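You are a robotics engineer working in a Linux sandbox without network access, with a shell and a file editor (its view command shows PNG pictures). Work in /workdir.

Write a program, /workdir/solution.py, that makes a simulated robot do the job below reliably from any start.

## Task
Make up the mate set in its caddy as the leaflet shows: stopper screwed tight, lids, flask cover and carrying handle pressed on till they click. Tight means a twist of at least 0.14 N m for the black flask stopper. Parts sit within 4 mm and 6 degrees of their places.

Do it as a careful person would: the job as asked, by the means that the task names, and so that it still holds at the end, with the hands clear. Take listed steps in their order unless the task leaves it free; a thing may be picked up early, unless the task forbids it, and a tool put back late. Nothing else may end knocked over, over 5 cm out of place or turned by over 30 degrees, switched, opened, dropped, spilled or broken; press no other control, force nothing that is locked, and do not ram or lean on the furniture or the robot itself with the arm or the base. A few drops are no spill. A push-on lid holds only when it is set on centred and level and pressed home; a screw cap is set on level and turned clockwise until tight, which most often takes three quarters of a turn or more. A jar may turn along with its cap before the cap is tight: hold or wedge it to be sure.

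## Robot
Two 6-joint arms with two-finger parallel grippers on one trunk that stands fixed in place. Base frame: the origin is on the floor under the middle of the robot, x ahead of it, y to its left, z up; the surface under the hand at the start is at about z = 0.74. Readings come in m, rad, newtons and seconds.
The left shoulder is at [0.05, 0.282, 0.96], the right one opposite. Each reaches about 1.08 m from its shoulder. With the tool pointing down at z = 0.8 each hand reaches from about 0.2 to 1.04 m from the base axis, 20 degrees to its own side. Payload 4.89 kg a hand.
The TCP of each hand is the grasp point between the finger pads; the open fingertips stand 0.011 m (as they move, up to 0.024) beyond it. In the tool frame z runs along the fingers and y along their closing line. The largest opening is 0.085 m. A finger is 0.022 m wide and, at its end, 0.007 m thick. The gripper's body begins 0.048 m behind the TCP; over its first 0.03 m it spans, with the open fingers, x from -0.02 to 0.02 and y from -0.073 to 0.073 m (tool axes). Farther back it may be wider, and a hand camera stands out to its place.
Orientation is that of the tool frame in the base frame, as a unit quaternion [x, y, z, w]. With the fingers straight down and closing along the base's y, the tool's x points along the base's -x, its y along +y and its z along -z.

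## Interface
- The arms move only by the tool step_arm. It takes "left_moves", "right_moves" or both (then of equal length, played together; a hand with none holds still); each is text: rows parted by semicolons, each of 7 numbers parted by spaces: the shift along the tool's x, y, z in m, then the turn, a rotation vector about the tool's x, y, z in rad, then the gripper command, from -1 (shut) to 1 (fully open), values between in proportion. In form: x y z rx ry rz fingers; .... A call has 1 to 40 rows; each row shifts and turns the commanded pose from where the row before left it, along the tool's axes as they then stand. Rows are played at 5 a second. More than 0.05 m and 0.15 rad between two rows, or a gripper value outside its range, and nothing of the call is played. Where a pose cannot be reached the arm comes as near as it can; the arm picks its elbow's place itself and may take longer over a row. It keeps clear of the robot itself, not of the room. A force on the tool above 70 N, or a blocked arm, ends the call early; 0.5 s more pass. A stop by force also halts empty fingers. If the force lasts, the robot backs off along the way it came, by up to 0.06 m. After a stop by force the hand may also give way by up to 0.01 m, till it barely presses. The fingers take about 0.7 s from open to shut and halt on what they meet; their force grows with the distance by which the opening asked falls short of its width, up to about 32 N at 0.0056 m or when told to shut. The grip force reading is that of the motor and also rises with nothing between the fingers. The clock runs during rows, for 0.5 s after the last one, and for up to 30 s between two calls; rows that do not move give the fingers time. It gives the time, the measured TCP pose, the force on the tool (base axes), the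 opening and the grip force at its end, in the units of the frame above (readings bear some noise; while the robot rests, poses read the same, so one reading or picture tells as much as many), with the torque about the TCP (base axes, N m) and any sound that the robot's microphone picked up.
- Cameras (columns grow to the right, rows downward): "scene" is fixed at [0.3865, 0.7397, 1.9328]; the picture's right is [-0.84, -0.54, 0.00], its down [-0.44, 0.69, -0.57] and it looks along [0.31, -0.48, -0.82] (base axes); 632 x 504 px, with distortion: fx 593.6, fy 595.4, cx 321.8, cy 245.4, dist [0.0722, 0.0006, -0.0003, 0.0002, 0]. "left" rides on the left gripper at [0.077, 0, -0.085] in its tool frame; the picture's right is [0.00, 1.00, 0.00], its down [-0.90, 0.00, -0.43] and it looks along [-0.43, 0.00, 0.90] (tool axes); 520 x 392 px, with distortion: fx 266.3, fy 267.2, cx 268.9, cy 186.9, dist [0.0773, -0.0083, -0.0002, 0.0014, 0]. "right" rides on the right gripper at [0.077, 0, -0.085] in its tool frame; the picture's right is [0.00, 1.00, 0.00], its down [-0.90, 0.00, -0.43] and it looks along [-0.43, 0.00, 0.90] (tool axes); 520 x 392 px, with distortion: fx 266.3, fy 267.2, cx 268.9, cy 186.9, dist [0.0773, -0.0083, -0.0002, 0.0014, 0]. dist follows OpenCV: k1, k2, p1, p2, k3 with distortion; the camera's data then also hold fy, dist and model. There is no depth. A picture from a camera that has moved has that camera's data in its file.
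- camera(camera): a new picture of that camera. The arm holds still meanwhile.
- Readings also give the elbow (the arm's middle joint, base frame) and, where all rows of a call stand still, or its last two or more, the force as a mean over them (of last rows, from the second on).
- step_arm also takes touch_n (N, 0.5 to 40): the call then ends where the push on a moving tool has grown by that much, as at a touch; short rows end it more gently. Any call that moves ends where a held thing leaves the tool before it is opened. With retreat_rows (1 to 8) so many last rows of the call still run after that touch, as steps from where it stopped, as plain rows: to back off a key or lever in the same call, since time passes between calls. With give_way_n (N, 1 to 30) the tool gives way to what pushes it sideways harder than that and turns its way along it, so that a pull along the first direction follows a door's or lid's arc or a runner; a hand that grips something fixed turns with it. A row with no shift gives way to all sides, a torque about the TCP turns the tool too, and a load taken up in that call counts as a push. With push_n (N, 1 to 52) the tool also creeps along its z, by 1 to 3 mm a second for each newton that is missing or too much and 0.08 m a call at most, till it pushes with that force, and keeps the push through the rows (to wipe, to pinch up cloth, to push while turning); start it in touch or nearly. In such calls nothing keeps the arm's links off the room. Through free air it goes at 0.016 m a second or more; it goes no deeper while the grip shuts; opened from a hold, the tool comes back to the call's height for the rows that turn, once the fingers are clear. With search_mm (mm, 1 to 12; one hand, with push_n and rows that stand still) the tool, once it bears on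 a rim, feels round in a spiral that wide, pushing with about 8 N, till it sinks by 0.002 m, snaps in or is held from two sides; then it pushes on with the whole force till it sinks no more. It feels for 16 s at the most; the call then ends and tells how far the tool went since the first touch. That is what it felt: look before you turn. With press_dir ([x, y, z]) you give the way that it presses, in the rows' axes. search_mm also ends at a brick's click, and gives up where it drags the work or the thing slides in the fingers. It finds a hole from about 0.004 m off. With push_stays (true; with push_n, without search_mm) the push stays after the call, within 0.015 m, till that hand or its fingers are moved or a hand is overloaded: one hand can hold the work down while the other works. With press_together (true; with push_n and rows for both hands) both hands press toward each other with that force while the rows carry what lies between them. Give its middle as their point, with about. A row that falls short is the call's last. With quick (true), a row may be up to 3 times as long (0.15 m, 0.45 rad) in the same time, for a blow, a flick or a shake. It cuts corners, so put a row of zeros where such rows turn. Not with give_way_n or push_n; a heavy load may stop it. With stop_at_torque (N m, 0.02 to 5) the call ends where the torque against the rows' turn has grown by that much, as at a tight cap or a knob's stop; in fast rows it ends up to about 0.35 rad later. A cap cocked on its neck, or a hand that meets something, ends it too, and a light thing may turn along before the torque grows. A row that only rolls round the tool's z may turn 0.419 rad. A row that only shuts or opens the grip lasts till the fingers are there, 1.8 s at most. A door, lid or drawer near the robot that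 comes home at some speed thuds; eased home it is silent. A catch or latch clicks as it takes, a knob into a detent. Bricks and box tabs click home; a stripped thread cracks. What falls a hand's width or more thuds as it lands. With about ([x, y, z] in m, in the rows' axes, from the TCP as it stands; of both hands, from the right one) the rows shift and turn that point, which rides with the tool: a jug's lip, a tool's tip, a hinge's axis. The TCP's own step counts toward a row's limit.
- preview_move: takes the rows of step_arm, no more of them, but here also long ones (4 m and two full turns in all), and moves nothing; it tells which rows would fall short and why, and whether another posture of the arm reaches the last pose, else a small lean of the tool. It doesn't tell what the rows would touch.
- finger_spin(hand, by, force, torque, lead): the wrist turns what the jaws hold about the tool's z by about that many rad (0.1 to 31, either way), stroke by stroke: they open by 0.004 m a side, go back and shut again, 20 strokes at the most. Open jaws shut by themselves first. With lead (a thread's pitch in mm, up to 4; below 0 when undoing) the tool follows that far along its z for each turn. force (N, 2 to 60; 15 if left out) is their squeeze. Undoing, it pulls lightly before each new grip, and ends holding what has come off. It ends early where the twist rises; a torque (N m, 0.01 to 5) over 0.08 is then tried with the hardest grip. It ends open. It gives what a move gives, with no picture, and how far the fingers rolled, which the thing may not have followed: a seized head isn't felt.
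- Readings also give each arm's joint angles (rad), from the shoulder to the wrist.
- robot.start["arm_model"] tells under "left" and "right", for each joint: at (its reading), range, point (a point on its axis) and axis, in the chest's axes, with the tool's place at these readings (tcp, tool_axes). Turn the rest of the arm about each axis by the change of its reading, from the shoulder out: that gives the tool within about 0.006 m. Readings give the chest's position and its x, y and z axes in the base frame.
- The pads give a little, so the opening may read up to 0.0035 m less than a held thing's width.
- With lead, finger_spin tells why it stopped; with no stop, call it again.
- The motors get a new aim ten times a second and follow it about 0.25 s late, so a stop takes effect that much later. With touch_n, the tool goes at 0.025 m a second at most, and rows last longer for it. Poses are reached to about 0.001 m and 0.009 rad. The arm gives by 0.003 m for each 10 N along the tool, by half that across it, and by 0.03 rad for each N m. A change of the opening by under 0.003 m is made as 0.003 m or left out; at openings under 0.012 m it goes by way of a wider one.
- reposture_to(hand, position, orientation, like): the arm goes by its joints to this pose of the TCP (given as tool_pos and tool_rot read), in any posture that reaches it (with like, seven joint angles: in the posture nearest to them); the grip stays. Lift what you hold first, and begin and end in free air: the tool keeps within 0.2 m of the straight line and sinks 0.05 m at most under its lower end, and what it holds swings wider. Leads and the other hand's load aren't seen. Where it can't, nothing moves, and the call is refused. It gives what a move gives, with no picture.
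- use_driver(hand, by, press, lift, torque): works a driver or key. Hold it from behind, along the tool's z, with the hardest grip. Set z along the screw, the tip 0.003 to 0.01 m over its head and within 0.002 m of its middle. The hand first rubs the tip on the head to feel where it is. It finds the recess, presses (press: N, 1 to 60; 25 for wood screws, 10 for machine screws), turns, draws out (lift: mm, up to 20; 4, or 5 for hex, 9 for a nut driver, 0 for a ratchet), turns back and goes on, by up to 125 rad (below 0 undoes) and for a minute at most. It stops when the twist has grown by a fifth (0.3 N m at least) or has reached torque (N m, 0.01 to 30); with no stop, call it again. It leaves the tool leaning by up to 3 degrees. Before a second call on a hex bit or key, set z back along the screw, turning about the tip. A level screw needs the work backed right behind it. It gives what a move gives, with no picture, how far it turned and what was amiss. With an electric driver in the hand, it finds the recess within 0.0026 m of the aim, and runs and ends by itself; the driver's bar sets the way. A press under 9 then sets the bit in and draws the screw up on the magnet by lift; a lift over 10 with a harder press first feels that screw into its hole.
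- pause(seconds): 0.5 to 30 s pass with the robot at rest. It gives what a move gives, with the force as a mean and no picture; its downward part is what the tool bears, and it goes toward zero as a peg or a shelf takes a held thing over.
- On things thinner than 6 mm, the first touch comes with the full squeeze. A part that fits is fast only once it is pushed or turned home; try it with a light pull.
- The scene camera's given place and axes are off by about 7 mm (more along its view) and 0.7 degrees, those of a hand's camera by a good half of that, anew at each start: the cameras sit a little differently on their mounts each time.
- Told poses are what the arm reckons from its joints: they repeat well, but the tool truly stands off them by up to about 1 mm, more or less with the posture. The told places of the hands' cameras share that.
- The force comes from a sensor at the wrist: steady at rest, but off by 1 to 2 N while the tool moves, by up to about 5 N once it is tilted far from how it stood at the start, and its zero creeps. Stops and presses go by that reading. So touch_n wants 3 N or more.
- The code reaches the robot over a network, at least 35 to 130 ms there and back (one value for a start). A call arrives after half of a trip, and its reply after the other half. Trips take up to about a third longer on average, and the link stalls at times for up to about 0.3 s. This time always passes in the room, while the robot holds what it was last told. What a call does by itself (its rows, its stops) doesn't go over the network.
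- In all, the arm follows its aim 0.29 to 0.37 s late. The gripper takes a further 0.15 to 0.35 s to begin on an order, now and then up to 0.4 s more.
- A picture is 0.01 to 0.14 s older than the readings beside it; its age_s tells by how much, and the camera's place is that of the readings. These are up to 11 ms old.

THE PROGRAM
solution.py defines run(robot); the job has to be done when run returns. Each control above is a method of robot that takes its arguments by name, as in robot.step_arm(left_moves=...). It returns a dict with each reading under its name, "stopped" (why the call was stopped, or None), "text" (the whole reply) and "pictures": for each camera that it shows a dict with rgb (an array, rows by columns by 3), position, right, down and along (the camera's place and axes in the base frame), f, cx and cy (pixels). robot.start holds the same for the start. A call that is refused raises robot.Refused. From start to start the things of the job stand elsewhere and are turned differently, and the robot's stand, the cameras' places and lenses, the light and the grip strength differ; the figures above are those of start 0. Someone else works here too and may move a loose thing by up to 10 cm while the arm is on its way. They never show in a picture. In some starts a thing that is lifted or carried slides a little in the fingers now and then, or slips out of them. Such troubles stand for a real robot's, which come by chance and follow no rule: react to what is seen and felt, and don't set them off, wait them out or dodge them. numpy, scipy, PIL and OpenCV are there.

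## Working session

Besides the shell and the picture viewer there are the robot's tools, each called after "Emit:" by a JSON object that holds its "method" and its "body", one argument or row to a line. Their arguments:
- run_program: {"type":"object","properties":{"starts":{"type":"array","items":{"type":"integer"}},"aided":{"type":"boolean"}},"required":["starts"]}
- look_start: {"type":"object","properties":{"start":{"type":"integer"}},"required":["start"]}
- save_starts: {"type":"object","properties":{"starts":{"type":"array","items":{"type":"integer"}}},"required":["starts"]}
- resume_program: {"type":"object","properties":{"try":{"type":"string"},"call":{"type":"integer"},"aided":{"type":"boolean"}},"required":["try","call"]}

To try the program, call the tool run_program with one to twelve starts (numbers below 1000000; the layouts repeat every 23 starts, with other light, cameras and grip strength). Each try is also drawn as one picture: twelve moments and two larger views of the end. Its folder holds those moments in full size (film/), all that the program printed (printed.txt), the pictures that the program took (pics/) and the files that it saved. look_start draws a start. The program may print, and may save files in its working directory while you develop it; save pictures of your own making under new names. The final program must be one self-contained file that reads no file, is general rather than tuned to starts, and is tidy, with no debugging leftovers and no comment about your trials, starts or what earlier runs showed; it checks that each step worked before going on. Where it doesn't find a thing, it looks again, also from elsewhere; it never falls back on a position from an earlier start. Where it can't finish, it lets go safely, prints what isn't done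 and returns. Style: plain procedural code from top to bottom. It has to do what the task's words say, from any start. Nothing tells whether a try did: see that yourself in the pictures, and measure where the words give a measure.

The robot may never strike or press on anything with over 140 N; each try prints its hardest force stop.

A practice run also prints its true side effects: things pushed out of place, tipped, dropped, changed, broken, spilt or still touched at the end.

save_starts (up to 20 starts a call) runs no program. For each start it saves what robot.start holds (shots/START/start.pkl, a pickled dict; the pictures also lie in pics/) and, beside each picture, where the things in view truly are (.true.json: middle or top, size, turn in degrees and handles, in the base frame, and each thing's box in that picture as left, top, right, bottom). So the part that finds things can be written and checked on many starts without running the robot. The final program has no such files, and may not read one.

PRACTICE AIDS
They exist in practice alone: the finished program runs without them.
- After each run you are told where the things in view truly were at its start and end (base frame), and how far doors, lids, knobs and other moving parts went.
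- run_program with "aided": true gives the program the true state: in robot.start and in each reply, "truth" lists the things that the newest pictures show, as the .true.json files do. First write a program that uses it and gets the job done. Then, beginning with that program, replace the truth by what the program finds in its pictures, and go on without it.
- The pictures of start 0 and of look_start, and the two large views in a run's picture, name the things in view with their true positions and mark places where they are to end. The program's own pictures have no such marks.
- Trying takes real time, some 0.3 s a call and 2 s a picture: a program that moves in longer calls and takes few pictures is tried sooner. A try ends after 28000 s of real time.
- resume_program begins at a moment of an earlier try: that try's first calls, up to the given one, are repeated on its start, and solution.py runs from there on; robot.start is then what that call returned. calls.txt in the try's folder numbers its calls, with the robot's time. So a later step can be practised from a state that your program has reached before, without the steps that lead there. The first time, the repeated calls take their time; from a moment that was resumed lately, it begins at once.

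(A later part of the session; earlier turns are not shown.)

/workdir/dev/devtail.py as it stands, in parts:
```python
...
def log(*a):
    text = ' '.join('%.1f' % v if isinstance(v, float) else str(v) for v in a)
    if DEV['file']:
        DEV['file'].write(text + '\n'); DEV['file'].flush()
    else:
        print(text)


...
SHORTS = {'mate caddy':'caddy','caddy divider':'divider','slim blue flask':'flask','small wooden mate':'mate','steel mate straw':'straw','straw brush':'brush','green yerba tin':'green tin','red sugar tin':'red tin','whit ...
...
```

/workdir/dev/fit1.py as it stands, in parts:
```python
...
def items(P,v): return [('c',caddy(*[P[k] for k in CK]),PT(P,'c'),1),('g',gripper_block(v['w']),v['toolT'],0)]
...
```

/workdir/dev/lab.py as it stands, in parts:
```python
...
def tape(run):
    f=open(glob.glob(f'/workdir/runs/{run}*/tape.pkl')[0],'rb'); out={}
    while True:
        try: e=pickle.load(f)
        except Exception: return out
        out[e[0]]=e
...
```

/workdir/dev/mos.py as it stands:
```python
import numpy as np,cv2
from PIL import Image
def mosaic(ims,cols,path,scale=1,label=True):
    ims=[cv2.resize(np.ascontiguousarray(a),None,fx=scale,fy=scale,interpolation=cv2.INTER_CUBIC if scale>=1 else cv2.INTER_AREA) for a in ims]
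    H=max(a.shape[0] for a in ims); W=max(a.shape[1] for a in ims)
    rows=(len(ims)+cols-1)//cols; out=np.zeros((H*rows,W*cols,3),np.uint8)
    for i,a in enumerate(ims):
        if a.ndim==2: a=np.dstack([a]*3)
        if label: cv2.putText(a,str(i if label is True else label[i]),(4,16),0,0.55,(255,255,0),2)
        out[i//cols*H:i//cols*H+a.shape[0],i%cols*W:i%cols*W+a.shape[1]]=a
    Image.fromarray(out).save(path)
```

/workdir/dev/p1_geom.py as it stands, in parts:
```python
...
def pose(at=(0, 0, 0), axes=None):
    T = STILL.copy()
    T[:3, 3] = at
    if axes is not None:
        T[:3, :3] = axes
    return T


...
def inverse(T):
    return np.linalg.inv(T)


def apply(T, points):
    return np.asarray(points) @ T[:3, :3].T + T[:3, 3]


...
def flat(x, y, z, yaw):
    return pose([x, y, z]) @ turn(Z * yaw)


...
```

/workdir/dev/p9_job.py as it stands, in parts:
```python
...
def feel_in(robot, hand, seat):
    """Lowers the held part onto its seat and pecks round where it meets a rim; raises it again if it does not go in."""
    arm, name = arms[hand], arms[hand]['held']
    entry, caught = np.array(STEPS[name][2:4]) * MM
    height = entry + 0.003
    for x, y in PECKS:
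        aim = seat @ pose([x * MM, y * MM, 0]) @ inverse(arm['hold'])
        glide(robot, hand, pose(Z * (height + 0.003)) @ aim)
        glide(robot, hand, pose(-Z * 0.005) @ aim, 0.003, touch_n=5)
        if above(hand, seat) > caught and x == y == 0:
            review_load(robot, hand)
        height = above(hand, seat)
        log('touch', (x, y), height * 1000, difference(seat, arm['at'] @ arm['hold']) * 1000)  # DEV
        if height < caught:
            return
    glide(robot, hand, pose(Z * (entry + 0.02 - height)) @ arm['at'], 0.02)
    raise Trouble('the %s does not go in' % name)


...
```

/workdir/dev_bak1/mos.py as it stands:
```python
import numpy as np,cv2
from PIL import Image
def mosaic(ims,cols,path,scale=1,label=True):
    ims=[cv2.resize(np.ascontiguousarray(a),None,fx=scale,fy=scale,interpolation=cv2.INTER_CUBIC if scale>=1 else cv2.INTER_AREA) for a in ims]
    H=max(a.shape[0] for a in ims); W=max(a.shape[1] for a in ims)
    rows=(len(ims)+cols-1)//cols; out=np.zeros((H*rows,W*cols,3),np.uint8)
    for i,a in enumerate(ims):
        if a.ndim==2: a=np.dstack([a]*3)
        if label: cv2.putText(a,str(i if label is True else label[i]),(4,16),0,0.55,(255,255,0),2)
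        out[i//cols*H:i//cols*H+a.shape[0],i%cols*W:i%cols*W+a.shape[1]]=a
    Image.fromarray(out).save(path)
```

View /workdir/v/a.png

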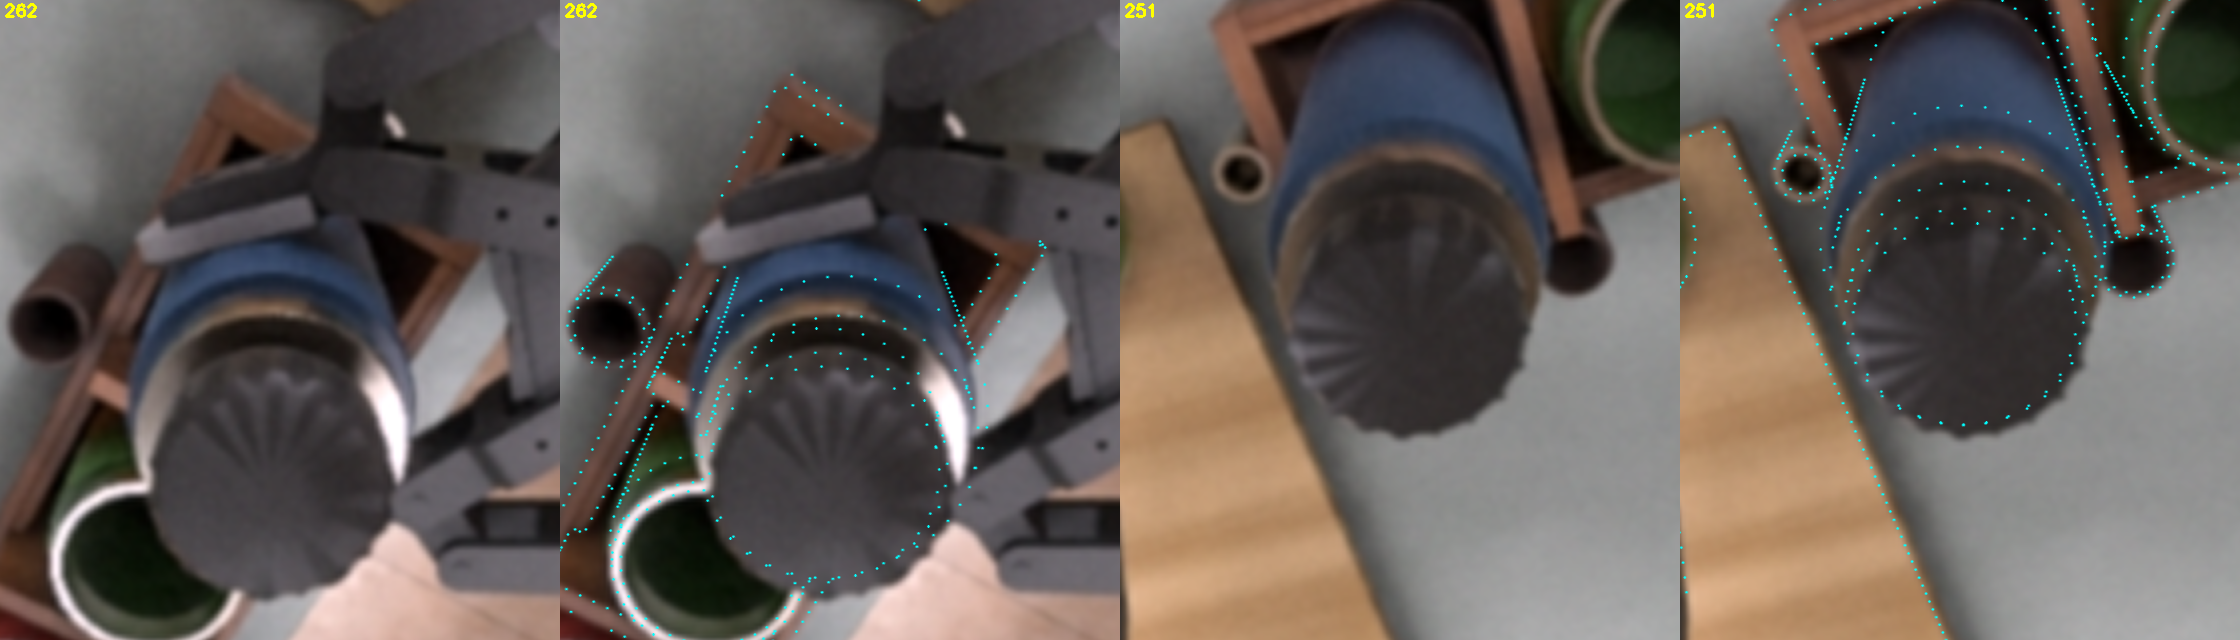

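```bash
cd /workdir; cat runs/019_start*/log.txt runs/022_start*/log.txt | grep "  packed " | python3 -c "
import sys,re,collections
by=collections.defaultdict(list)
for l in sys.stdin:
    m=re.match(r'\s+packed (.*?) \[.*n(\d+) e(\d+) w(\d+) c(\d+)',l); by[m[1].rstrip(' 123')].append((int(m[3]),int(m[5]),int(m[2])))
for n,a in by.items(): a=[x for x in a if x[2]>40]; print(n,len(a),sorted(a)[:6],'median',sorted(a)[len(a)//2] if a else None)
"; grep -h "true up" runs/022_start*/log.txt | tr '\n' ' '; grep -h "TRUTH.*\(flask\|cover\)" runs/022_start{23,71,51,75}/log.txt | cut -c1-120; cat dev/p8_plan.py | sed -n 1,400p
```

```text
divider 196 [(31, 46, 116), (31, 68, 60), (34, 48, 83), (34, 80, 65), (35, 48, 81), (36, 66, 92)] median (65, 67, 149)
flask 62 [(24, 83, 90), (25, 83, 89), (27, 82, 89), (34, 83, 298), (37, 82, 149), (39, 84, 108)] median (57, 89, 157)
mate 65 [(47, 73, 376), (47, 74, 319), (56, 68, 337), (57, 63, 335), (58, 63, 342), (58, 66, 347)] median (70, 68, 347)
green tin 52 [(37, 44, 58), (40, 51, 50), (44, 56, 70), (45, 46, 71), (46, 46, 65), (46, 47, 70)] median (60, 66, 308)
red tin 42 [(44, 68, 85), (46, 46, 58), (47, 52, 224), (48, 57, 54), (49, 42, 62), (49, 62, 57)] median (62, 69, 352)
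stopper 12 [(41, 76, 220), (44, 75, 217), (44, 76, 228), (46, 76, 241), (47, 80, 95), (47, 88, 225)] median (48, 77, 91)
green lid 41 [(47, 89, 177), (48, 76, 135), (49, 96, 165), (50, 81, 161), (52, 87, 155), (55, 89, 82)] median (59, 94, 59)
red lid 41 [(47, 95, 191), (50, 94, 172), (60, 81, 188), (60, 90, 86), (60, 92, 222), (60, 97, 230)] median (66, 94, 53)
pourer 2 [(66, 89, 228), (68, 92, 236)] median (68, 92, 236)
cover 41 [(39, 78, 187), (47, 76, 127), (49, 77, 124), (50, 77, 125), (51, 78, 207), (53, 80, 194)] median (60, 81, 131)
straw 16 [(17, 59, 113), (20, 61, 111), (23, 59, 110), (32, 58, 162), (42, 64, 156), (46, 65, 62)] median (61, 62, 94)
brush 17 [(40, 74, 110), (40, 76, 108), (45, 76, 105), (45, 80, 82), (50, 70, 91), (52, 78, 50)] median (59, 79, 50)
handle 8 [(39, 69, 559), (46, 76, 590), (50, 79, 572), (55, 82, 418), (58, 79, 590), (60, 77, 625)] median (58, 79, 590)
true up [0.7 0.6] true up [-2.1 -1.7] true up [-1.2 -0.7] true up [-0.1  2.9] true up [-2.8 -0.6] true up [-0.9 -0.6] true up [-1.2 -0.5] true up [-1.6 -0.6] true up [-1. -1.] true up [-0.7 -1. ] true up [-1.   1.1] true up [-4.1 -2. ] true up [-2.6 -1.3] true up [-2.7 -1.2] true up [-1.4  0. ] true up [-1.7 -0.1] true up [-1.9  2.8] true up [-3.  -0.5] true up [-1.  -2.2] true up [0.9 2.7]   TRUTH slim blue flask [-102.    -2.5   79. ] T 0 ftz [0.748, 0.89] est-true [-0.8 -1.   0.2]
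  TRUTH black flask stopper [-102.    -4.5  152. ] T 0 ftz [0.877, 0.906] est-true [ 0.3 -0.5 -0.5]
  TRUTH steel flask cover [-102.    -3.5  154. ] T 0 ftz [0.874, 0.914] est-true [0.1 2.1 0.1]
  TRUTH slim blue flask [-102.    -1.5   79. ] T 0 ftz [0.748, 0.89] est-true [1.4 1.3 0.2]
  TRUTH black flask stopper [-99.    0.5 152. ] T 0 ftz [0.877, 0.907] est-true [-2.6  0.3 -0.4]
  TRUTH steel flask cover [-99.    1.5 154. ] T 0 ftz [0.874, 0.914] est-true [ 0.9  0.5 -0. ]
  TRUTH slim blue flask [-102.    -1.5   79. ] T 0 ftz [0.748, 0.89] est-true [1.2 1.8 0.4]
  TRUTH black flask stopper [-100.    -3.5  152. ] T 0 ftz [0.877, 0.906] est-true [ 0.3  1.4 -0.4]
  TRUTH steel flask cover [-100.    -3.5  154. ] T 0 ftz [0.874, 0.914] est-true [ 1.4  0.8 -0. ]
  TRUTH slim blue flask [-102.8    0.9   79. ] T 0 ftz [0.748, 0.89] est-true [ 0.4 -0.3  0. ]
  TRUTH black flask stopper [-103.2   -1.3  152. ] T 0 ftz [0.877, 0.906] est-true [ 0.7 -1.5 -0.5]
  TRUTH steel flask cover [-103.2   -1.3  154. ] T 0 ftz [0.874, 0.914] est-true [ 1.5 -1.4 -0. ]


# ---------------------------------------------------------------- choosing grips

STANDOFF = 0.07     # the hand comes to a grip, and leaves it, from this far back along its fingers
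LIFT = 0.06         # and lifts a thing off, and lowers it, from this high up
WAY_IN = [(0, STANDOFF * k) for k in (0, 0.25, 0.55, 1)] + [(up, STANDOFF) for up in (0.025, 0.05, 0.08, 0.12)]
ENDWISE = pose([0, 0, 0.038]) @ turn(X * np.pi / 2)
ROUND_BAR = [pose(Z * 0.204) @ turn(X * a) @ pose(-Z * 0.204) for a in (-1.57, -1.2, -0.8, 0.8, 1.2, 1.57)]
GRIPS = {   # width; height on the axis that the pads hold, its distance from their tips and from their middle (mm); cost; axes
    'flask': [(55.2, 112, 16, 0, 0), (55.2, 85, 12, 0, 0.2), (55.2, 100, 6, 0, 0.5), (55.2, 50, 8, 0, 0.9)],
    'mate': [(56.4, 68, 16, 0, 0), (56.4, 70, 6, 4, 0.3), (55.2, 45, 8, 0, 0.6)],
    'stopper': [(40, 22, 6, 0, 0), (40, 21, 4, 5, 0.2), (40, 22, 10, 0, 0.3), (40, 17, 4, -4, 0.6)],
    'cover': [(55.2, 24, 15, 0, 0), (55.2, 26, 6, 4, 0.3)],
    'straw': [(6.6, 132, 14, 0, 0), (6.6, 78, 3, 0, 0.5)],
    'brush': [(11.6, 105, 14, 0, 0), (11.6, 95, 4, 0, 0.5)],
    'handle': [(19.8, 204, 13, 0, 0), (19.8, 204, 7, 0, 0.3), *[(19.8, 204, 6, 0, 1, site) for site in ROUND_BAR]],
    'caddy': [(9, 36, 12, 0, 0, flat(0, 0.0355 * s, 0, yaw)) for s in BOTH for yaw in (0, np.pi)],
    **dict.fromkeys(('green tin', 'red tin'), [(55.2, 56, 13, 0, 0), (55.2, 56, 6, 4, 0.3), (55.2, 40, 8, 0, 0.6),
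                                               (55.2, 22, 5, 0, 0.9), (76, 10, 6, 0, 2.5, ENDWISE)]),
    **dict.fromkeys(('green lid', 'red lid'), [(56.8, 22, 14, 0, 0), (56.8, 24, 6, 4, 0.3)]),
    **dict.fromkeys(DIVIDERS, [(68.6, 56, 12, 0, 0), (68.6, 57, 4, 5, 0.3), (68.6, 54, 1.9, 6, 0.6),
                               (6, 54, 14, 0, 0.7, turn(Z * np.pi / 2))]),
    **dict.fromkeys(POURERS, [(17.6, 19, 6.5, 0, 0), (17.6, 18, 4, 6, 0.2), (48.8, 9.5, 4, 0, 0.8)])}

failed_grips = []


def grips_for(name, steepest):
    """Tool poses in a thing's axes, each with the width there and a cost, the cheapest first.

    A kind of grip that has gone wrong twice costs more.
    """
    grips = []
    for (width, height, depth, aside, cost, *site), degrees in itertools.product(GRIPS[name], range(-150, 151, 5)):
        pitch, balls = np.radians(degrees), gripper_balls(width * MM)
        pads = pose([-np.sign(pitch) * aside * MM, 0, depth * MM - fingertip(width * MM)])
        G = (site[0] if site else STILL) @ facing(Z * height * MM, 0, pitch) @ pads
        if angle(G[:3, 2], -Z) < np.radians(steepest + 1) and (cost < 1 or abs(degrees) <= 40):
            if (distance(MODELS[name], apply(G, balls[:, :3])) - balls[:, 3]).min() > -0.0012:
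                alike = sum(known == name and np.abs(difference(G, H)) @ [70, 70, 70, 2, 2, 2] < 1 for known, H in failed_grips)
                grips.append((G, width * MM, cost + abs(pitch) + 0.1 * (pitch > 0) + max(alike - 1, 0)))
    return sorted(grips, key=lambda grip: grip[2])


def twins(name, T):
    """The poses in which a thing looks the same as at T."""
    count = {'round': 96, 'caddy': 1}.get(MODELS[name]['kind'], 2)
    return np.array([T @ turn(Z * a) for a in circle(count)])


def ease_of(q):
    """How far the joints are from their limits."""
    return np.minimum(np.minimum(q - LOWEST, HIGHEST - q).min(-1), 0.5) - 0.05 * np.abs(q[..., 5])


def least_room(hand, tools, shifts, width, things):
    """For each tool pose, the least room at those shifts (up, and back along the fingers) from it that the arm reaches."""
    if not len(tools):
        return np.zeros(0)
    poses = np.concatenate([pose(Z * up) @ tools @ pose(-Z * back) for up, back in shifts])
    room = np.where(reaches(hand, poses), clearance(hand, poses, width, None, things), 0.04)
    return room.reshape(len(shifts), -1).min(0)


def best_stance(hand, name, T, G, width):
    """How the hand best stands at grip G of a thing at T: its merit, the room it has, its pose and its opening."""
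    tools = twins(name, T) @ G
    tools = tools[reaches(hand, tools) & reaches(hand, tools @ pose(-Z * STANDOFF)) & reaches(hand, pose(Z * LIFT) @ tools)]
    tools = tools[::len(tools) // 25 + 1]
    others = {known: U for known, U in world.items() if known != name and not (name == 'caddy' and known in packed)}
    best, shut = (-1, -1, None, None), np.full(len(tools), 0.04)
    for shifts in ([(0, 0)], [(0.03, 0), (0.07, 0)], [(0.05, 0), (0.1, 0), (0.13, 0), (0.17, 0)]):
        shut = np.minimum(shut, least_room(hand, tools, shifts, width, others))
        tools, shut = tools[shut > 0], shut[shut > 0]
    for spare in (0.024, 0.014, 0.007) if len(tools) else ():
        opening = min(width + spare, WIDEST)
        room = least_room(hand, tools, WAY_IN, opening, {**others, name: T})
        merit = np.minimum(room, 0.01) + 0.5 * np.minimum(shut, 0.01) + 0.004 * ease_of(joints(hand, tools))
        k = merit.argmax()
        if merit[k] > best[0]:
            best = (merit[k], min(room[k], shut[k]), tools[k], opening)
        if best[1] > 0.008:
            break
    return best


def plan_move(name, start, goals, steepest):
    """The best way to take a thing at start and leave it at the first of the goals that can be served; or None."""
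    grips = grips_for(name, steepest)
    taking = functools.lru_cache(None)(lambda k, hand: best_stance(hand, name, start, *grips[k][:2]))
    for goal in goals:
        best = None
        for (k, (G, width, cost)), hand in itertools.product(enumerate(grips), HANDS):
            if best and best['merit'] > 0.012 - 0.006 * cost:
                break
            take = taking(k, hand)
            leave = best_stance(hand, name, goal, G, width) if take[1] > 0.001 else take
            merit = min(take[0], leave[0]) + 0.1 * max(take[0], leave[0]) - 0.006 * cost
            if min(take[1], leave[1]) > 0.001 and (not best or merit > best['merit']):
                best = dict(merit=merit, hand=hand, name=name, width=width, take=inverse(start) @ take[2], opening=take[3],
                            grip=G, goal=goal)
                best.update(leave=leave[2] @ inverse(G), parting=leave[3], room=(take[1], leave[1]))  # DEV
        if best:
            return best


def caddy_places(now):
    """Poses for the caddy at which the hands reach their parts' places; with room round it and off the edge at first."""
    m, places = MODELS['caddy'], []
    others = {name: T for name, T in world.items() if name not in ['table', 'caddy', *packed]}
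    for x, y, k in np.ndindex(9, 31, 10):
        T = flat(table_edge() + 0.07 + 0.01 * x, 0.01 * y - 0.12, world['table'][2, 3], (k // 5 - 0.5) * np.pi + (k % 5 - 2) * 0.15)
        points = apply(T, m['edges'][::5, :3])
        far = max(np.linalg.norm(apply(T, [-X * end, X * end])[:, :2] - arms[hand]['base'][:2], axis=1).max()
                  for hand, end in zip(HANDS, (0.102, 0.07)))
        if points[:, 0].min() > table_edge() + 0.02 and far < 0.9:
            cost = 3 * max(far - 0.86, 0) - min(T[0, 3], 0.74) + 0.01 * abs(k % 5 - 2) + 0.004 * abs(difference(now, T)[5])
            places.append((cost, T, points))
    gaps = gap_to_things(np.array([points for _, _, points in places]), np.zeros(len(places[0][2])), others)
    merits = [np.minimum(gap, 0.03) * 4 - cost for gap, (cost, _, _) in zip(gaps, places)]
    return [places[k][1] for k in np.argsort(merits)[::-1] if gaps[k] > 0.008][:8]


def free_poses(name, R, near, count):
    """Poses in which a thing, turned by R, rests on level ground within easy reach and with room round it; the best first."""
    m, places = MODELS[name], table_grid(0.015)
    right, left = sorted(world.get(board, STILL)[1, 3] for board in FIXTURES[:2])
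    places = places[(places[:, 0] > table_edge() + 0.06) & (places[:, 0] < 0.95) & (places[:, 1] > right - 0.06) & (places[:, 1] < left + 0.1)]
    poses = settle(m, R, m['centre'], places)
    points = m['hull'][::len(m['hull']) // 60 + 1] @ R[:3, :3].T + poses[:, None, :3, 3]
    body = points if name != 'handle' else patch_of(m)[::9] @ R[:3, :3].T + poses[:, None, :3, 3]
    under = ground(np.concatenate([body + compass(a) * (0.008 + 0.022 * (name == 'handle')) for a in circle(4)], 1))
    others = {known: T for known, T in world.items() if known not in (name, 'table')}
    marks = np.vstack([apply(T, MODELS[known]['hull']) for known, T in others.items()])
    marks = marks[marks[:, 2] > ground(marks) + 0.003]
    room = cKDTree(marks[:, :2]).query(points[..., :2])[0].min(1)
    out = np.min([np.linalg.norm(places[:, :2] - arm['base'][:2], axis=1) for arm in arms.values()], axis=0)
    merit = np.minimum(room, 0.06) - 0.04 * np.linalg.norm((places - near)[:, :2], axis=1) - np.maximum(out - 0.83, 0)
    merit[(np.ptp(under, axis=1) > 0) | (room < 0.01) | (points[..., 0].min(1) < table_edge() + 0.02)] = -np.inf
    found = []
    while len(found) < count and np.isfinite(merit.max()):
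        found.append(poses[merit.argmax()])
        merit[np.linalg.norm(places - places[merit.argmax()], axis=1) < 0.06] = -np.inf
    return found


def resting_poses(name, now):
    """Poses in which a thing can be left: upright, or else lying with its top towards the robot; at need from 0.012 m up."""
    if name == 'caddy':
        return caddy_places(now)
    poses = [] if name in RACKS else free_poses(name, STILL, now[:3, 3], 6)
    for a in (0, -0.7, 0.7, -1.57, 1.57):
        R = turn(Z * (a - np.pi / 2)) @ turn(X * np.pi / 2) if name == 'handle' else turn(Z * a) @ turn(-Y * np.pi / 2)
        poses += free_poses(name, R, now[:3, 3], 6 if name == 'handle' else 3)
    return poses + [pose(Z * 0.012) @ T for T in poses if T[2, 2] < 0.5]


def plan_aside(name):
    return plan_move(name, world[name], resting_poses(name, world[name]), 150)


def plan_fetch(name):
    """The move that takes a part to its place (it is marked as direct), or else one that leaves it handier; or None."""
    goals = caddy_places(world[name]) if name == 'caddy' else [seat_of(name)]
    for steepest in [45 if name == 'caddy' else STEPS[name][4]] + [90] * (name in RACKS):
        plan = plan_move(name, world[name], goals, steepest)
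        if plan:
            return dict(plan, direct=True)
    return plan_aside(name)


def plan_clearing(name, planner):
    """A move that takes away a loose thing which keeps the planner from finding a move for a part; or None."""
    hull, lifted = apply(world[name], MODELS[name]['hull']), {}
    loose = [known for known in LOOSE[1:] if known in world and known != name and known not in packed]
    loose.sort(key=lambda known: distance(MODELS[known], apply(inverse(world[known]), hull)).min() + 0.15 * (known in RACKS))
    for known in loose:
        lifted[known] = world.pop(known)
        if planner(name):
            world.update(lifted)
            return plan_aside(known)
    world.update(lifted)


def boxed_in():
    """The parts that the hands could no longer fetch once those before them stand in the caddy."""
    before, found = dict(world), []
    for name in STEPS:
        if name in world and STEPS[name][0] in world:
            found += [] if name in RACKS or plan_fetch(name) else [name]
            world[name] = seat_of(name)
    world.update(before)
    return found


def plan_screwing():
    """Which hand holds the flask, its pose, and the poses through which the other hand can turn the stopper."""
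    flask, best = world['flask'], (0, None, None, None)
    tops = np.array([facing(flask[:3, 3] + Z * (0.147 + fingertip(0.04)), yaw) for yaw in circle(24)])
    others = {name: T for name, T in world.items() if name not in ('flask', 'stopper')}
    for helper in HANDS:
        worker = other(helper)
        turns = tops[np.argsort(-arms[worker]['side'] * joints(worker, tops)[:, 5])]
        free, balls = clearance(worker, turns, 0.056, None, others) > 0.008, arm_balls(worker, turns, 0.056, None)
        grips = [facing(Z * height, 0, lean) for height in (0.093, 0.1) for lean in (1.4, 1.3)]
        for tool in np.concatenate([twins('flask', flask)[::4] @ G for G in grips]) if free.any() else ():
            room = clearance(helper, tool @ np.array([pose(-Z * STANDOFF * k) for k in (0, 0.3, 0.6, 1.2)]), 0.075, None, world).min()
            if room > 0.003:
                apart = gap_to_arm(*balls, helper, tool, 0.055)
                clear = np.flatnonzero(free & (apart > 0.018))
                stroke = max(np.split(clear, np.flatnonzero(np.diff(clear) > 1) + 1), key=len)[1:16]
                merit = min(room, 0.008) + 0.0005 * len(stroke) + 0.004 * ease_of(joints(helper, tool)) + 0.3 * np.median(apart)
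                if len(stroke) > 4 and merit > best[0]:
                    best = (merit, helper, tool, turns[stroke])
    if not best[1]:
        raise Trouble('there is no way to hold the flask and turn its stopper')
    return best[1:]
```

```bash
cd /workdir; for s in 23 51; do awk '/==== cover/{f=1} /==== straw/{f=0} f' runs/022_start$s/log.txt | tail -n 24 | cut -c1-150; done; cd dev; cat > /tmp/t2.py <<'E'
exec(open('/workdir/dev/lab.py').read())
for s in (23,35,44,45,51,71,75,88):
    tp=tape('022_start%d'%s); ks=[k for k in tp if tp[k][1]=='camera']; last={}
    for k in ks[-14:]:
        t=tp[k][3]['truth']; t=t['things'] if isinstance(t,dict) else t
        for x in t: last[(x['name'],round(x['centre'][1]*20) if 'divider' in x['name'] or 'pourer' in x['name'] else 0)]=x
    k=last[('mate caddy',0)]; C=flat(*k['centre'][:2],0.74,np.radians(k['yaw']))@pose([0,0.0105,0])
    print(s,k['yaw'],k['size'],' '.join('%s%s'%(SHORTS.get(n,n)[:7],apply(inverse(C),x['centre'])[:2]*1000) for (n,_),x in sorted(last.items()) if 'board' not in n and n in SHORTS and 'mate caddy'!=n and 'pourer' not in n and 'lid' not in n and 'stopper' not in n and 'cover' not in n))
E
python /tmp/t2.py
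```

```text
  near caddy [-0.2 -0.2 -0. ] [0. 0. 0.] n161 e78 w77 c71
  near flask [-1.1  0.5  0. ] [0.  0.  0.1] n90 e66 w48 c59
#666 pic left
  load cover [ 0.1 -0.  -0.1] [ 0.   0.1 -0. ] n78 e86 w81 c60
     held est-true [-0.1 -0.8  0. ] T0/1
     host flask est-true [-0.3 -0.8 -0. ] T0/0
#668 t1484 step l {'touch_n': 5} F [-0.8  0.   1.7] M [ -6. -12.  -1.] w56.8 stop 15: touch
touch (0, 0) 1.1 [ 0.1  0.5  1.1  1.4 -0.9 -3.6]
#669 t1486 step l {'push_n': 12} F [-1.2  0.6 11.5] M [ 0. -1. -1.] w56.8 
pressed 12 0.9
#670 t1488 step l {'push_n': 18} F [-0.7  0.3 17.1] M [ -7. -12.  -1.] w56.8 
pressed 18 0.7
#671 t1490 step l {'push_n': 24} F [-0.4  1.2 17.3] M [-16.  -8.   1.] w56.8 
pressed 24 -5.9
#674 pic left
  near caddy [ 0.4  0.2 -0. ] [ 0. -0.  0.] n242 e72 w70 c61
  near cover [ 1.5 -1.   0.1] [-0. -0.  0.] n60 e72 w66 c54
#678 t1510 step r {'touch_n': 5} F [ 0.4 -0.2  2.3] M [ 6.  3. -1.] w0.0 stop 10: touch
#679 t1512 step r {'push_n': 32} F [-2.1 -0.4 31.4] M [-1. 20.  1.] w0.0 heard: snap
pressed from above 0.6
#682 pic right
  near caddy [-0.4  2.6  0.1] [ 0.   0.  -0.1] n299 e68 w66 c75
  near cover [-1.   1.2  0.1] [ 0.  0. -0.] n55 e80 w74 c60
  TRUTH steel flask cover [-102.    -3.5  154. ] T 0 ftz [0.874, 0.914] est-true [0.1 2.1 0.1]
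  load cover [ 0.2  0.1 -0.3] [ 0.   0.6 -0. ] n76 e72 w66 c73
     held est-true [1.2 1.1 0. ] T1/0
#408 pic left
  load cover [-0.  0.  0.] [-0. -0. -0.] n76 e86 w81 c69
     held est-true [0.7 1.1 0.2] T0/1
  near caddy [-0.   0.2  0.1] [-0.  0. -0.] n204 e78 w72 c77
  near flask [ 0.2 -0.   0.1] [0.  0.1 0. ] n87 e67 w54 c65
#411 pic left
  load cover [-0.   0.   0.1] [-0.   0.1  0. ] n76 e84 w75 c70
     held est-true [0.4 1.1 0.1] T0/1
     host flask est-true [0.4 1.2 0.2] T0/0
#413 t886 step l {'touch_n': 5} F [ 0.2 -0.3  0.6] M [6. 2. 2.] w55.2 stop 15: touch
touch (0, 0) 2.0 [ 0.1 -0.2  2.   2.4  0.9 -1.4]
#414 t887 step l {'push_n': 12} F [-0.9  0.5 11.1] M [10. 15.  3.] w55.2 
pressed 12 1.6
#415 t889 step l {'push_n': 18} F [-2.1  1.3 17.1] M [11. 13.  3.] w55.2 
pressed 18 1.1
#416 t891 step l {'push_n': 24} F [-4.   2.1 23.1] M [ 6. 11.  4.] w55.2 heard: snap
pressed 24 0.0
true up [-4.1 -2. ]
#420 pic left
  near caddy [ 0.4 -0.1  0. ] [-0. -0.  0.] n280 e72 w72 c83
  far cover [ 3.3  2.1 -0. ] [-0.  0. -0.] n65 e77 w71 c58
  TRUTH steel flask cover [-100.    -3.5  154. ] T 0 ftz [0.874, 0.914] est-true [ 1.4  0.8 -0. ]
23 90.0 [0.313, 0.101, 0.056] divider[-68.   -0.5] divider[ 0.  -0.5] divider[68.   0.5] green t[-32.   -1.5] red tin[34.   0.5] flask[-102.    -3.5] mate[102.    1.5] straw[ -12.  -117.5] brush[ 392.  -187.5]
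35 99.0 [0.313, 0.101, 0.056] divider[-67.3  -0.9] divider[ 0.6 -0.5] divider[68.5 -0.1] green t[-36.1  -1.7] red tin[34.  -0.7] flask[-104.6   -0. ] mate[100.9  -0.2] straw[-67.1 -50.5] brush[ 68.9 -48.7]
44 99.0 [0.313, 0.101, 0.056] divider[-68.2   0.3] divider[-0.4 -0.3] divider[68.3 -1.1] green t[-32.   -1.4] red tin[34.6 -2.8] flask[-100.7   -0.6] mate[101.7  -1.3] straw[-68.1 -50.3] brush[ 67.6 -50.6]
45 90.0 [0.313, 0.101, 0.056] divider[-68.   -0.5] divider[ 0.  -0.5] divider[68.  -0.5] green t[-33.   -0.5] red tin[34.  -1.5] flask[-102.    -2.5] mate[100.    0.5] straw[-42.  -82.5] brush[ 68.  -49.5]
51 90.0 [0.313, 0.101, 0.056] divider[-68.   -1.5] divider[ 0.  -0.5] divider[68.   0.5] green t[-34.   -0.5] red tin[35.  -0.5] flask[-100.    -3.5] mate[100.   -0.5] straw[ -65.  -125.5] brush[ 416.  -248.5]
71 -90.0 [0.313, 0.101, 0.056] divider[67.   1.5] divider[-1.   0.5] divider[-68.   -0.5] green t[-35.    1.5] red tin[33.   3.5] flask[-99.    1.5] mate[102.    2.5] straw[-67.  -48.5] brush[ 68.  -48.5]
75 73.0 [0.313, 0.101, 0.056] divider[-68.1   0.1] divider[ 0.2 -1. ] divider[68.  -0.2] green t[-34.2  -1.1] red tin[33.8 -1.2] flask[-103.9   -2.5] mate[100.5  -0.7] straw[-68.1 -51.2] brush[ 67.3 -49.5]
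88 -107.0 [0.313, 0.101, 0.056] divider[68.6  1.1] divider[-0.3  0.9] divider[-68.4   1. ] green t[-36.1   1.5] red tin[33.8  1.9] flask[-99.4  -0.1] mate[104.3   0.5] straw[-67.1 -50.9] brush[ 68.6 -50.2]
```

```bash
cd /workdir; cat > dev/pk.py <<'E'
# pk.py RUN... : pecks needed per insertion, by part
import sys,re,glob,collections
by=collections.defaultdict(list)
for r in sys.argv[1:]:
  for f in sorted(glob.glob('/workdir/runs/%s_*/log.txt'%r)):
    name=None; n=0
    def flush(fail=False):
        global n
        if n: by[name.rstrip(' 123').replace('green ','').replace('red ','')].append('X' if fail else str(n))
        n=0
    for l in open(f):
        m=re.match(r'==== (.*) call',l)
        if m: flush(); name=m[1]
        if l.startswith('touch'): n+=1
        if 'does not go in' in l: flush(True)
    flush()
for k,a in by.items(): print(k.ljust(8),' '.join(a))
E
python3 dev/pk.py 022; sed -n '/^def note_readings/,$p' dev/p4_arm.py
```

```text
divider  1 1 1 1 1 1 1 1 1 1 1 1 4 1 1 1 4 1 2 2 1 1 1 1
tin      X X 1 1 1 1 1 2 1 1 1 1 1 1 1 1 1 1
mate     1 1 1 1 1 1 1 1
flask    1 1 1 1 1 1 1 1
stopper  1 1 1 1 1 1 1 1
pourer   1 1 X 2 2 1 2 2 4 5 1 1 1 1 1 X 2 X 5
lid      2 2 1 1 1 1 1 1 1 1 2 1 1 1 1 1
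cover    1 1 1 1 1 1 1 1
straw    X X 1 X 5 7 X X X X X X X 1 1 1
brush    1 1 1 1 1 1
handle   1 1 1 1 1 8
def note_readings(reply, hands):
    for hand in hands:
        arm = arms[hand]
        arm['told'] = pose(reply[hand + '_tool_pos'], Rotation.from_quat(reply[hand + '_tool_rot']).as_matrix())
        arm['at'] = pose(arm['offset']) @ arm['told']
        arm['width'] = min(reply[hand + '_gripper_width'], WIDEST)
        arm['twist'] = reply[hand + '_moment'][2]
        arm['clicked'] = arm['clicked'] or any(sound in str(reply.get('heard')) for sound in ('snap', 'click'))
    return reply


def play(robot, hand, steps, **options):
    """Plays steps (shift and turn in the tool's axes) with the fingers as they were last told.

    Where the arm followed, its pose is reckoned from the steps, so that the noise of the readings does not add up.
    """
    arm = arms[hand]
    for first in range(0, len(steps), 40):
        rows, aim = steps[first:first + 40], functools.reduce(np.matmul, map(nudge, steps[first:first + 40]), arm['at'])
        text = '; '.join(' '.join('%.6f' % v for v in [*row, arm['grip']]) for row in rows)
        reply = note_readings(robot.step_arm(**{hand + '_moves': text}, **options), [hand])
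        if arm['held'] and (arm['width'] < 0.003 or 'left the tool' in str(reply['stopped'])):
            raise Trouble('the %s slipped out of the fingers' % arm['held'])
        if reply['stopped']:
            break
        if 'push_n' not in options and (np.abs(difference(aim, arm['at'])) < [0.002] * 3 + [0.02] * 3).all():
            arm['at'] = aim
    return reply


def steps_along(poses):
    return [difference(A, B) for A, B in zip(poses, poses[1:])]


def straight(A, B, step=0.04):
    """Poses on the straight way from A to B."""
    six = difference(A, B)
    count = int(max(np.linalg.norm(six[:3]) / step, np.linalg.norm(six[3:]) / 0.12)) + 1
    return np.array([A @ nudge(six * k) for k in np.linspace(0, 1, count + 1)])


def sweep(hand, A, B, step):
    """Poses on the way from A to B on which every joint turns evenly."""
    first, last = joints(hand, np.array([A, B]))
    for count in range(1, 200):
        poses = skeleton(hand, np.linspace(first, last, count + 1))[1]
        shifts = np.linalg.norm(np.diff(poses[:, :3, 3], axis=0), axis=1)
        turns = np.arccos(np.clip(((poses[1:, :3, :3] * poses[:-1, :3, :3]).sum((1, 2)) - 1) / 2, -1, 1))
        if shifts.max() < step and turns.max() < step * 3:
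            break
    return poses


def raised(hand, T, height):
    """The pose straight above T, drawn in towards the shoulder where the arm is too short for that."""
    T = pose(Z * max(height - T[2, 3], 0)) @ T
    inward = unit((arms[hand]['base'] - T[:3, 3]) * [1, 1, 0])
    for _ in range(30):
        if joints(hand, T)[2] < LOWEST[2]:
            T = pose(inward * 0.01) @ T
    return T


def route(hand, goal, margin=0.02):
    """The corners of the lowest free way to the goal: up, across and down; and whether it is narrow. Or None.

    An empty hand that has far to go passes over the tallest of the loose things, wherever they may stand by now.
    """
    start, width, load = arms[hand]['at'], arms[hand]['width'], load_of(hand)
    ends = np.minimum(clearance(hand, np.array([start, goal]), width, load) - 0.002, margin)
    aloft = 0.94 if load is None and np.linalg.norm((goal - start)[:2, 3]) > 0.05 else 0
    for needed in (margin, 0.008, 0):
        for height in np.arange(max(min(start[2, 3], goal[2, 3]), aloft), 1.3, 0.03):
            up, down = raised(hand, start, height), raised(hand, goal, height)
            legs = (straight(start, up, 0.01), sweep(hand, up, down, 0.02), straight(down, goal, 0.01))
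            if all(clearance(hand, legs[k], width, load).min() >= least
                   for k, least in ((1, needed), (0, min(ends[0], needed)), (2, min(ends[1], needed)))):
                return start, up, down, goal, min(needed, *ends) < 0.008


def travel(robot, hand, goal):
    """Goes to the goal round everything that is known."""
    corners = route(hand, goal)
    if not corners:
        raise Trouble('there is no free way for the %s hand' % hand)
    start, up, down, goal, narrow = corners
    step = 0.035 if arms[hand]['held'] else 0.047
    rise, rests = (0.02, 2) if narrow else (step, 1)
    way = np.concatenate([straight(start, up, rise), [up] * rests, sweep(hand, up, down, step), [down] * rests,
                          straight(down, goal, rise), [goal]])
    reply = play(robot, hand, steps_along(way))
    if reply['stopped'] or np.linalg.norm(arms[hand]['at'][:3, 3] - goal[:3, 3]) > 0.01:
        raise Trouble('the %s hand did not arrive: %s' % (hand, reply['stopped']))


def glide(robot, hand, goal, step=0.03, **options):
    """Goes straight to the goal; tells why it stopped short, if it did."""
    return play(robot, hand, steps_along(straight(arms[hand]['at'], goal, step)), **options)['stopped']


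def set_fingers(robot, hand, width):
    arms[hand]['grip'] = float(np.clip(2 * width / WIDEST - 1, -1, 1))
    play(robot, hand, [np.zeros(6)] * 2)
```

```bash
cd /workdir; sed -n '1032,$p' runs/022_start23/log.txt | grep -v "packed\|^#.*pic\|^  [a-z ]*[0-9]* \[.*y.*T\|mount" | cut -c1-130 | head -50; sed -n '54,$p' dev/p6_find.py
```

```text
TROUBLE the straw does not go in
  near left board [ 0.2 -0.2  0.3] [0. 0. 0.] n297 e83 w75 c78
  near right board [ 0.1 -0.   0. ] [-0.1  0.   0.1] n586 e88 w87 c93
  near caddy [-0.3  2.7 -0.1] [ 0.1 -0.  -0.2] n645 e74 w71 c83
  near handle [-0.1 -0.8 -0.2] [-0.1  0.2  0. ] n321 e78 w52 c74
  near brush [1.  1.8 0. ] [-0. -0. -0.] n44 e81 w63 c79
straw MISSING
==== straw call 783 t 1688
  load straw [-0.7 -0.  -0.1] [ 0.  -0.7 -0. ] n40 e58 w37 c50
     held est-true [-2.4 -1.7  0.4] T2/1
#788 t1703 step l {'touch_n': 5} F [-0.7  0.3  2. ] M [ -6. -20.  -2.] w7.3 stop 12: touch
down 0.3
  near straw [2.  1.4 0. ] [-0.  0. -0.] n48 e72 w70 c49
plan straw left pitch 0 lean 0/0 roll 1/64 open 31/31 room 12.2/9.0 to [792.7 -22.8 745.8]
  near straw [ 0.2 -0.   0. ] [-0.  0. -0.] n48 e65 w62 c49
#796 t1714 step l {'touch_n': 6} F [-0.5  0.7  0.9] M [-13.  -9.  -1.] w30.7 
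  near straw [-0. -0.  0.] [ 0.  0. -0.] n121 e64 w61 c49
width 7.3 6.6
grip off [ 0.6 -0.5 -0.4  5.3  1.8  3.4]
  load straw [ 2.5  0.  -0.3] [-0.   1.3  0. ] n37 e69 w48 c53
     held est-true [-1.1 -2.   0.9] T1/0
#801 t1722 step l {} F [0.  0.6 0.8] M [-11.  -3.  -3.] w0.0 stop 16: the held thing left the tool
TROUBLE the straw slipped out of the fingers
  near left board [-0.1 -3.3 -0.6] [-0.2  0.3  0.3] n695 e79 w76 c86
  near right board [-0.  0. -0.] [ 0.2  0.  -0.1] n564 e87 w86 c93
  near caddy [ 0.1 -1.1  0.1] [ 0.1 -0.   0.1] n933 e69 w59 c83
  near handle [0.1 0.3 0.2] [0.  0.2 0. ] n342 e78 w55 c74
  far brush [-1.  -4.1  0. ] [ 0. -0.  0.] n173 e68 w65 c84
straw MISSING
==== straw call 831 t 1786
TROUBLE the straw is not to be seen
  near left board [ 0.1  0.3 -0. ] [-0.2 -0.  -0. ] n920 e76 w71 c89
  near right board [-0.1 -0.1 -0.1] [-0.1 -0.2  0. ] n739 e86 w84 c94
  near caddy [-0.2 -0.7 -0. ] [-0.  -0.  -0.2] n884 e67 w55 c71
  near handle [-0.1  0.3 -0. ] [ 0.1 -0.4 -0.1] n814 e78 w68 c73
  near brush [ 0.3 -0.2  0. ] [ 0.  -0.   0.1] n169 e72 w60 c85
==== straw call 859 t 1864
TROUBLE the straw is not where it should be
  near left board [-0.2  0.2 -0. ] [-0.  -0.1 -0. ] n920 e77 w72 c89
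  near right board [ 0.  -0.1 -0.1] [-0.   0.1 -0. ] n740 e86 w84 c94
  near caddy [-0.  -0.1 -0.1] [-0. -0.  0.] n873 e68 w56 c72
  near handle [ 0. -0. -0.] [ 0. -0. -0.] n804 e79 w69 c74
  near brush [-0.1  0.1  0. ] [ 0.  -0.   0.1] n170 e74 w61 c85
==== straw call 894 t 1962
TROUBLE the straw is not where it should be
  near left board [ 0.2 -0.4  0.2] [ 0.2  0.1 -0. ] n695 e79 w76 c86
  near right board [0.1 0.2 0.2] [0.  0.1 0. ] n590 e87 w86 c93
  near caddy [0.3 0.8 0. ] [ 0.1 -0.   0.2] n938 e70 w58 c79
  near handle [ 0.1 -0.2  0.1] [-0.1  0.2  0.1] n336 e77 w53 c75
  near brush [-0.2 -0.   0. ] [-0. -0.  0.] n172 e70 w69 c85
    for name in ('left board', 'right board'):
        if name in world:
            local = apply(inverse(world[name]), points)
            heights[(np.abs(local[..., :2]) < MODELS[name]['halves'][0, :2]).all(-1)] = world[name][2, 3]
    return heights


def settle(m, R, point, places):
    """Poses of a model, turned by R, that rest on the ground with that point of the model over each of the places."""
    hull = (m['hull'] - point) @ R[:3, :3].T
    feet = hull[hull[:, 2] < hull[:, 2].min() + 0.012]
    feet = np.vstack([feet[::len(feet) // 40 + 1], feet[feet[:, 2].argmin()]])
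    poses = np.tile(R, (len(places), 1, 1))
    poses[:, :3, 3] = places - R[:3, :3] @ point
    poses[:, 2, 3] += (ground(places[:, None] + feet) - places[:, None, 2] - feet[:, 2]).max(1)
    return poses


def attitudes(m):
    """The ways in which a thing of this kind may stand or lie."""
    def around(count, tilt, span=2 * np.pi):
        return [turn(Z * (a - np.pi) * span / 2 / np.pi) @ turn(tilt) for a in circle(count)]

    if m['kind'] == 'board':
        return around(18, Z * 0, np.pi / 2)
    if m['kind'] == 'leaflet':
        return around(12, Y * 0.52, np.pi / 3)
    if m['kind'] == 'caddy':
        return around(48, Z * 0)
    if m['kind'] == 'plate':
        return around(8, Y * np.pi / 2, np.pi / 2) + around(12, Z * 0, np.pi)
    if m['kind'] == 'arch':
        return around(60, X * np.pi / 2)
    lying = around(int(np.clip(m['reach'] / 0.0025, 12, 36)), Y * np.pi / 2)
    if m['size'] < 0.01:
        return lying
    return [np.eye(4), turn(X * np.pi)] + around(5, Y * 0.33) + (around(8, Y * 1.05) if m['reach'] < 0.04 else []) + lying


def likely_places(name, views, count):
    """Places on the table at which several views show a patch of the thing's colour."""
    m, places = MODELS[name], table_grid(0.006)
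    if m['kind'] == 'leaflet':
        return [np.array([1.16, y, ground(places[:1])[0] + 0.1]) for y in np.arange(-0.3, 0.45, 0.1)]
    places[:, 2] = ground(places) + min(m['size'], 0.025)
    votes, voters = np.zeros((2, len(places)))
    for view in views:
        camera = camera_of(view)
        size = m['size'] * view['focus'][0] / (camera[2, 3] - world['table'][2, 3])
        chart = shades(view)[..., COLOURS.index(m['colour'])] / 255
        inner, outer = (cv2.blur(chart, (int(size * k) | 1,) * 2) for k in (1.4, 4))
        backdrop = cv2.blur(shades(view)[..., :2].sum(2) / 255, (int(size * 4) | 1,) * 2)
        spots = pixels(view, apply(inverse(camera), places))
        seen = in_frame(view, spots) & (value_at(shades(view)[..., 0], spots) > 0)
        votes += seen * value_at((inner - 0.8 * outer) * (0.25 + backdrop), spots)
        voters += seen
    votes /= voters + 1
    for known, T in world.items():
        if known not in (name, 'table') and MODELS[known].get('kind') != 'board':
            which = np.flatnonzero(votes > 0.02)
            votes[which[distance(MODELS[known], apply(inverse(T), places[which])) < 0.01]] = 0
    found = []
    while len(found) < count and votes.max() > 0.02:
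        peak = place = places[votes.argmax()]
        for _ in range(4):
            weights = (np.linalg.norm(places - place, axis=1) < 0.8 * min(m['reach'], 0.15)) * (votes > 0.4 * votes.max())
            place = weights @ places / weights.sum()
        found.append(place)
        for spent in (peak, place):
            votes[np.linalg.norm(places - spent, axis=1) < max(0.04, 0.7 * m['reach'])] = 0
    return found


def best_views(views, point, count):
    """The views that show that point, the nearest first."""
    showing = [view for view in views if in_sight(view, point[None] + Z * 0.02, {})[0]]
    return sorted(showing, key=lambda view: np.linalg.norm(camera_of(view)[:3, 3] - point))[:count]


def patch_of(m):
    """The skin points that have a model's main colour."""
    return m['skin'][m['colours'] == COLOURS.index(m['colour'])]


def rough_poses(name, views, place):
    """Tries the thing in every attitude round a place; returns the best pose for each attitude, the best first."""
    m = MODELS[name]
    patch = patch_of(m)
    anchor = patch.mean(0)
    span = np.clip(0.5 * np.linalg.norm(patch - anchor, axis=1).max(), 0.02, 0.06)
    ticks = np.linspace(-span, span, 2 * int(np.clip(span / 0.0039, 4, 9)) + 1)
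    places = place + np.stack(np.meshgrid(ticks, ticks, 0), -1).reshape(-1, 3)
    trials = []
    for R in attitudes(m):
        poses = settle(m, R, anchor, places)
        if m['kind'] == 'board':
            poses[:, 2, 3] = world['table'][2, 3] + 0.011
        T, scores = poses[len(poses) // 2], np.zeros(len(poses))
        shifts = poses[:, None, :3, 3] - T[:3, 3]
        for view in views:
            points, _, normals = edge_marks(view, m, T, {name: T})
            skip = len(points) // 50 + 1
            spots = pixels(view, apply(inverse(camera_of(view)), points[::skip] + shifts))
            blur = 2 + (span > 0.05) + 2 * (np.linalg.norm(camera_of(view)[:3, 3] - place) < 0.3)
            scores += (ridge_support(view, spots, normals[::skip], int(blur)) - 0.25).sum(1) * skip
            points, colours, square = skin_marks(view, m, T, {name: T})
            skip = len(points) // 40 + 1
            scores += (suits(view, points[::skip] + shifts, colours[::skip]) - 0.5) @ square[::skip] * skip
        trials.append((scores.max(), poses[scores.argmax()]))
    return [T for _, T in sorted(trials, key=lambda trial: -trial[0])]


def headroom(name, T):
    """How far each point of a thing stands over the ground."""
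    points = apply(T, MODELS[name]['hull'])
    return points[:, 2] - ground(points)


def refine(name, views, T, spans):
    """The pose near T that suits the views best without sinking into the ground."""
    if MODELS[name]['kind'] in ('board', 'caddy', 'leaflet'):
        return fit(views, {name: (T, FLAT)}, spans)[name]
    T = fit(views, {name: (T, FREE)}, spans)[name]
    for _ in range(2):
        depth = world['table'][2, 3] - apply(T, MODELS[name]['hull'])[:, 2].min()
        depth = max(depth, -np.percentile(headroom(name, T), 3))
        if depth > 0.001:
            T = fit(views, {name: (pose(Z * depth) @ T, FREE * [1, 1, 0.001, 1, 1, 1])}, (3, 2))[name]
    return T


def convincing(verdict):
    return verdict['count'] > 12 and verdict['edges'] > 0.4 and verdict['colour'] > 0.45


def plausible(name, T):
    """Whether a thing could rest there: on something, and not deep in anything."""
    m = MODELS[name]
    if m['kind'] == 'board':
        return True
    points, lowest = apply(T, m['hull']), np.percentile(headroom(name, T), 1)
    gaps = {known: distance(MODELS[known], apply(inverse(U), points)) for known, U in world.items()
            if known != name and 'kind' in MODELS[known]}
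    touches = min([lowest] + [gap.min() for gap in gaps.values()]) < 0.006
    if name in ('stopper', *POURERS):
        gaps.pop(STEPS[name][0], None)
    return lowest > -0.006 and touches and not any(
        (gap < -0.002).mean() > 0.4 or (m['size'] > 0.01 and np.median(gap) < 0.001) for gap in gaps.values())


def findings(name, views, poses, spans):
    """Those of the poses that hold up when they are refined, each with its evidence and the verdict on it."""
    found = []
    for T in poses:
        T = refine(name, views, T, spans)
        verdict = judge(views, name, T)
        if convincing(verdict) and plausible(name, T):
            found.append(dict(verdict, evidence=verdict['evidence'] / len(views), pose=T))
    return found


def adopt_best(name, found):
    if found:
        world[name] = max(found, key=lambda finding: finding['evidence'])['pose']
    return bool(found)


def search(name, views, guesses=()):
    """Looks for a thing in the views, first at the guesses and then everywhere. Notes its pose if it is found."""
    m, found = MODELS[name], []
    for guess in guesses:
        near = best_views(views, apply(guess, m['centre']), 4)
        found += findings(name, near, [guess], (5, 3, 2, 2)) if near else []
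    for place in [] if found else likely_places(name, views, 5):
        near, spans = best_views(views, place, 4), (9, 6, 3, 2) if m['reach'] > 0.1 else (5, 3, 2, 2)
        found += findings(name, near, rough_poses(name, near, place)[:4], spans) if near else []
        if any(finding['weakest'] > 0.6 for finding in found):
            break
    return adopt_best(name, found)
```

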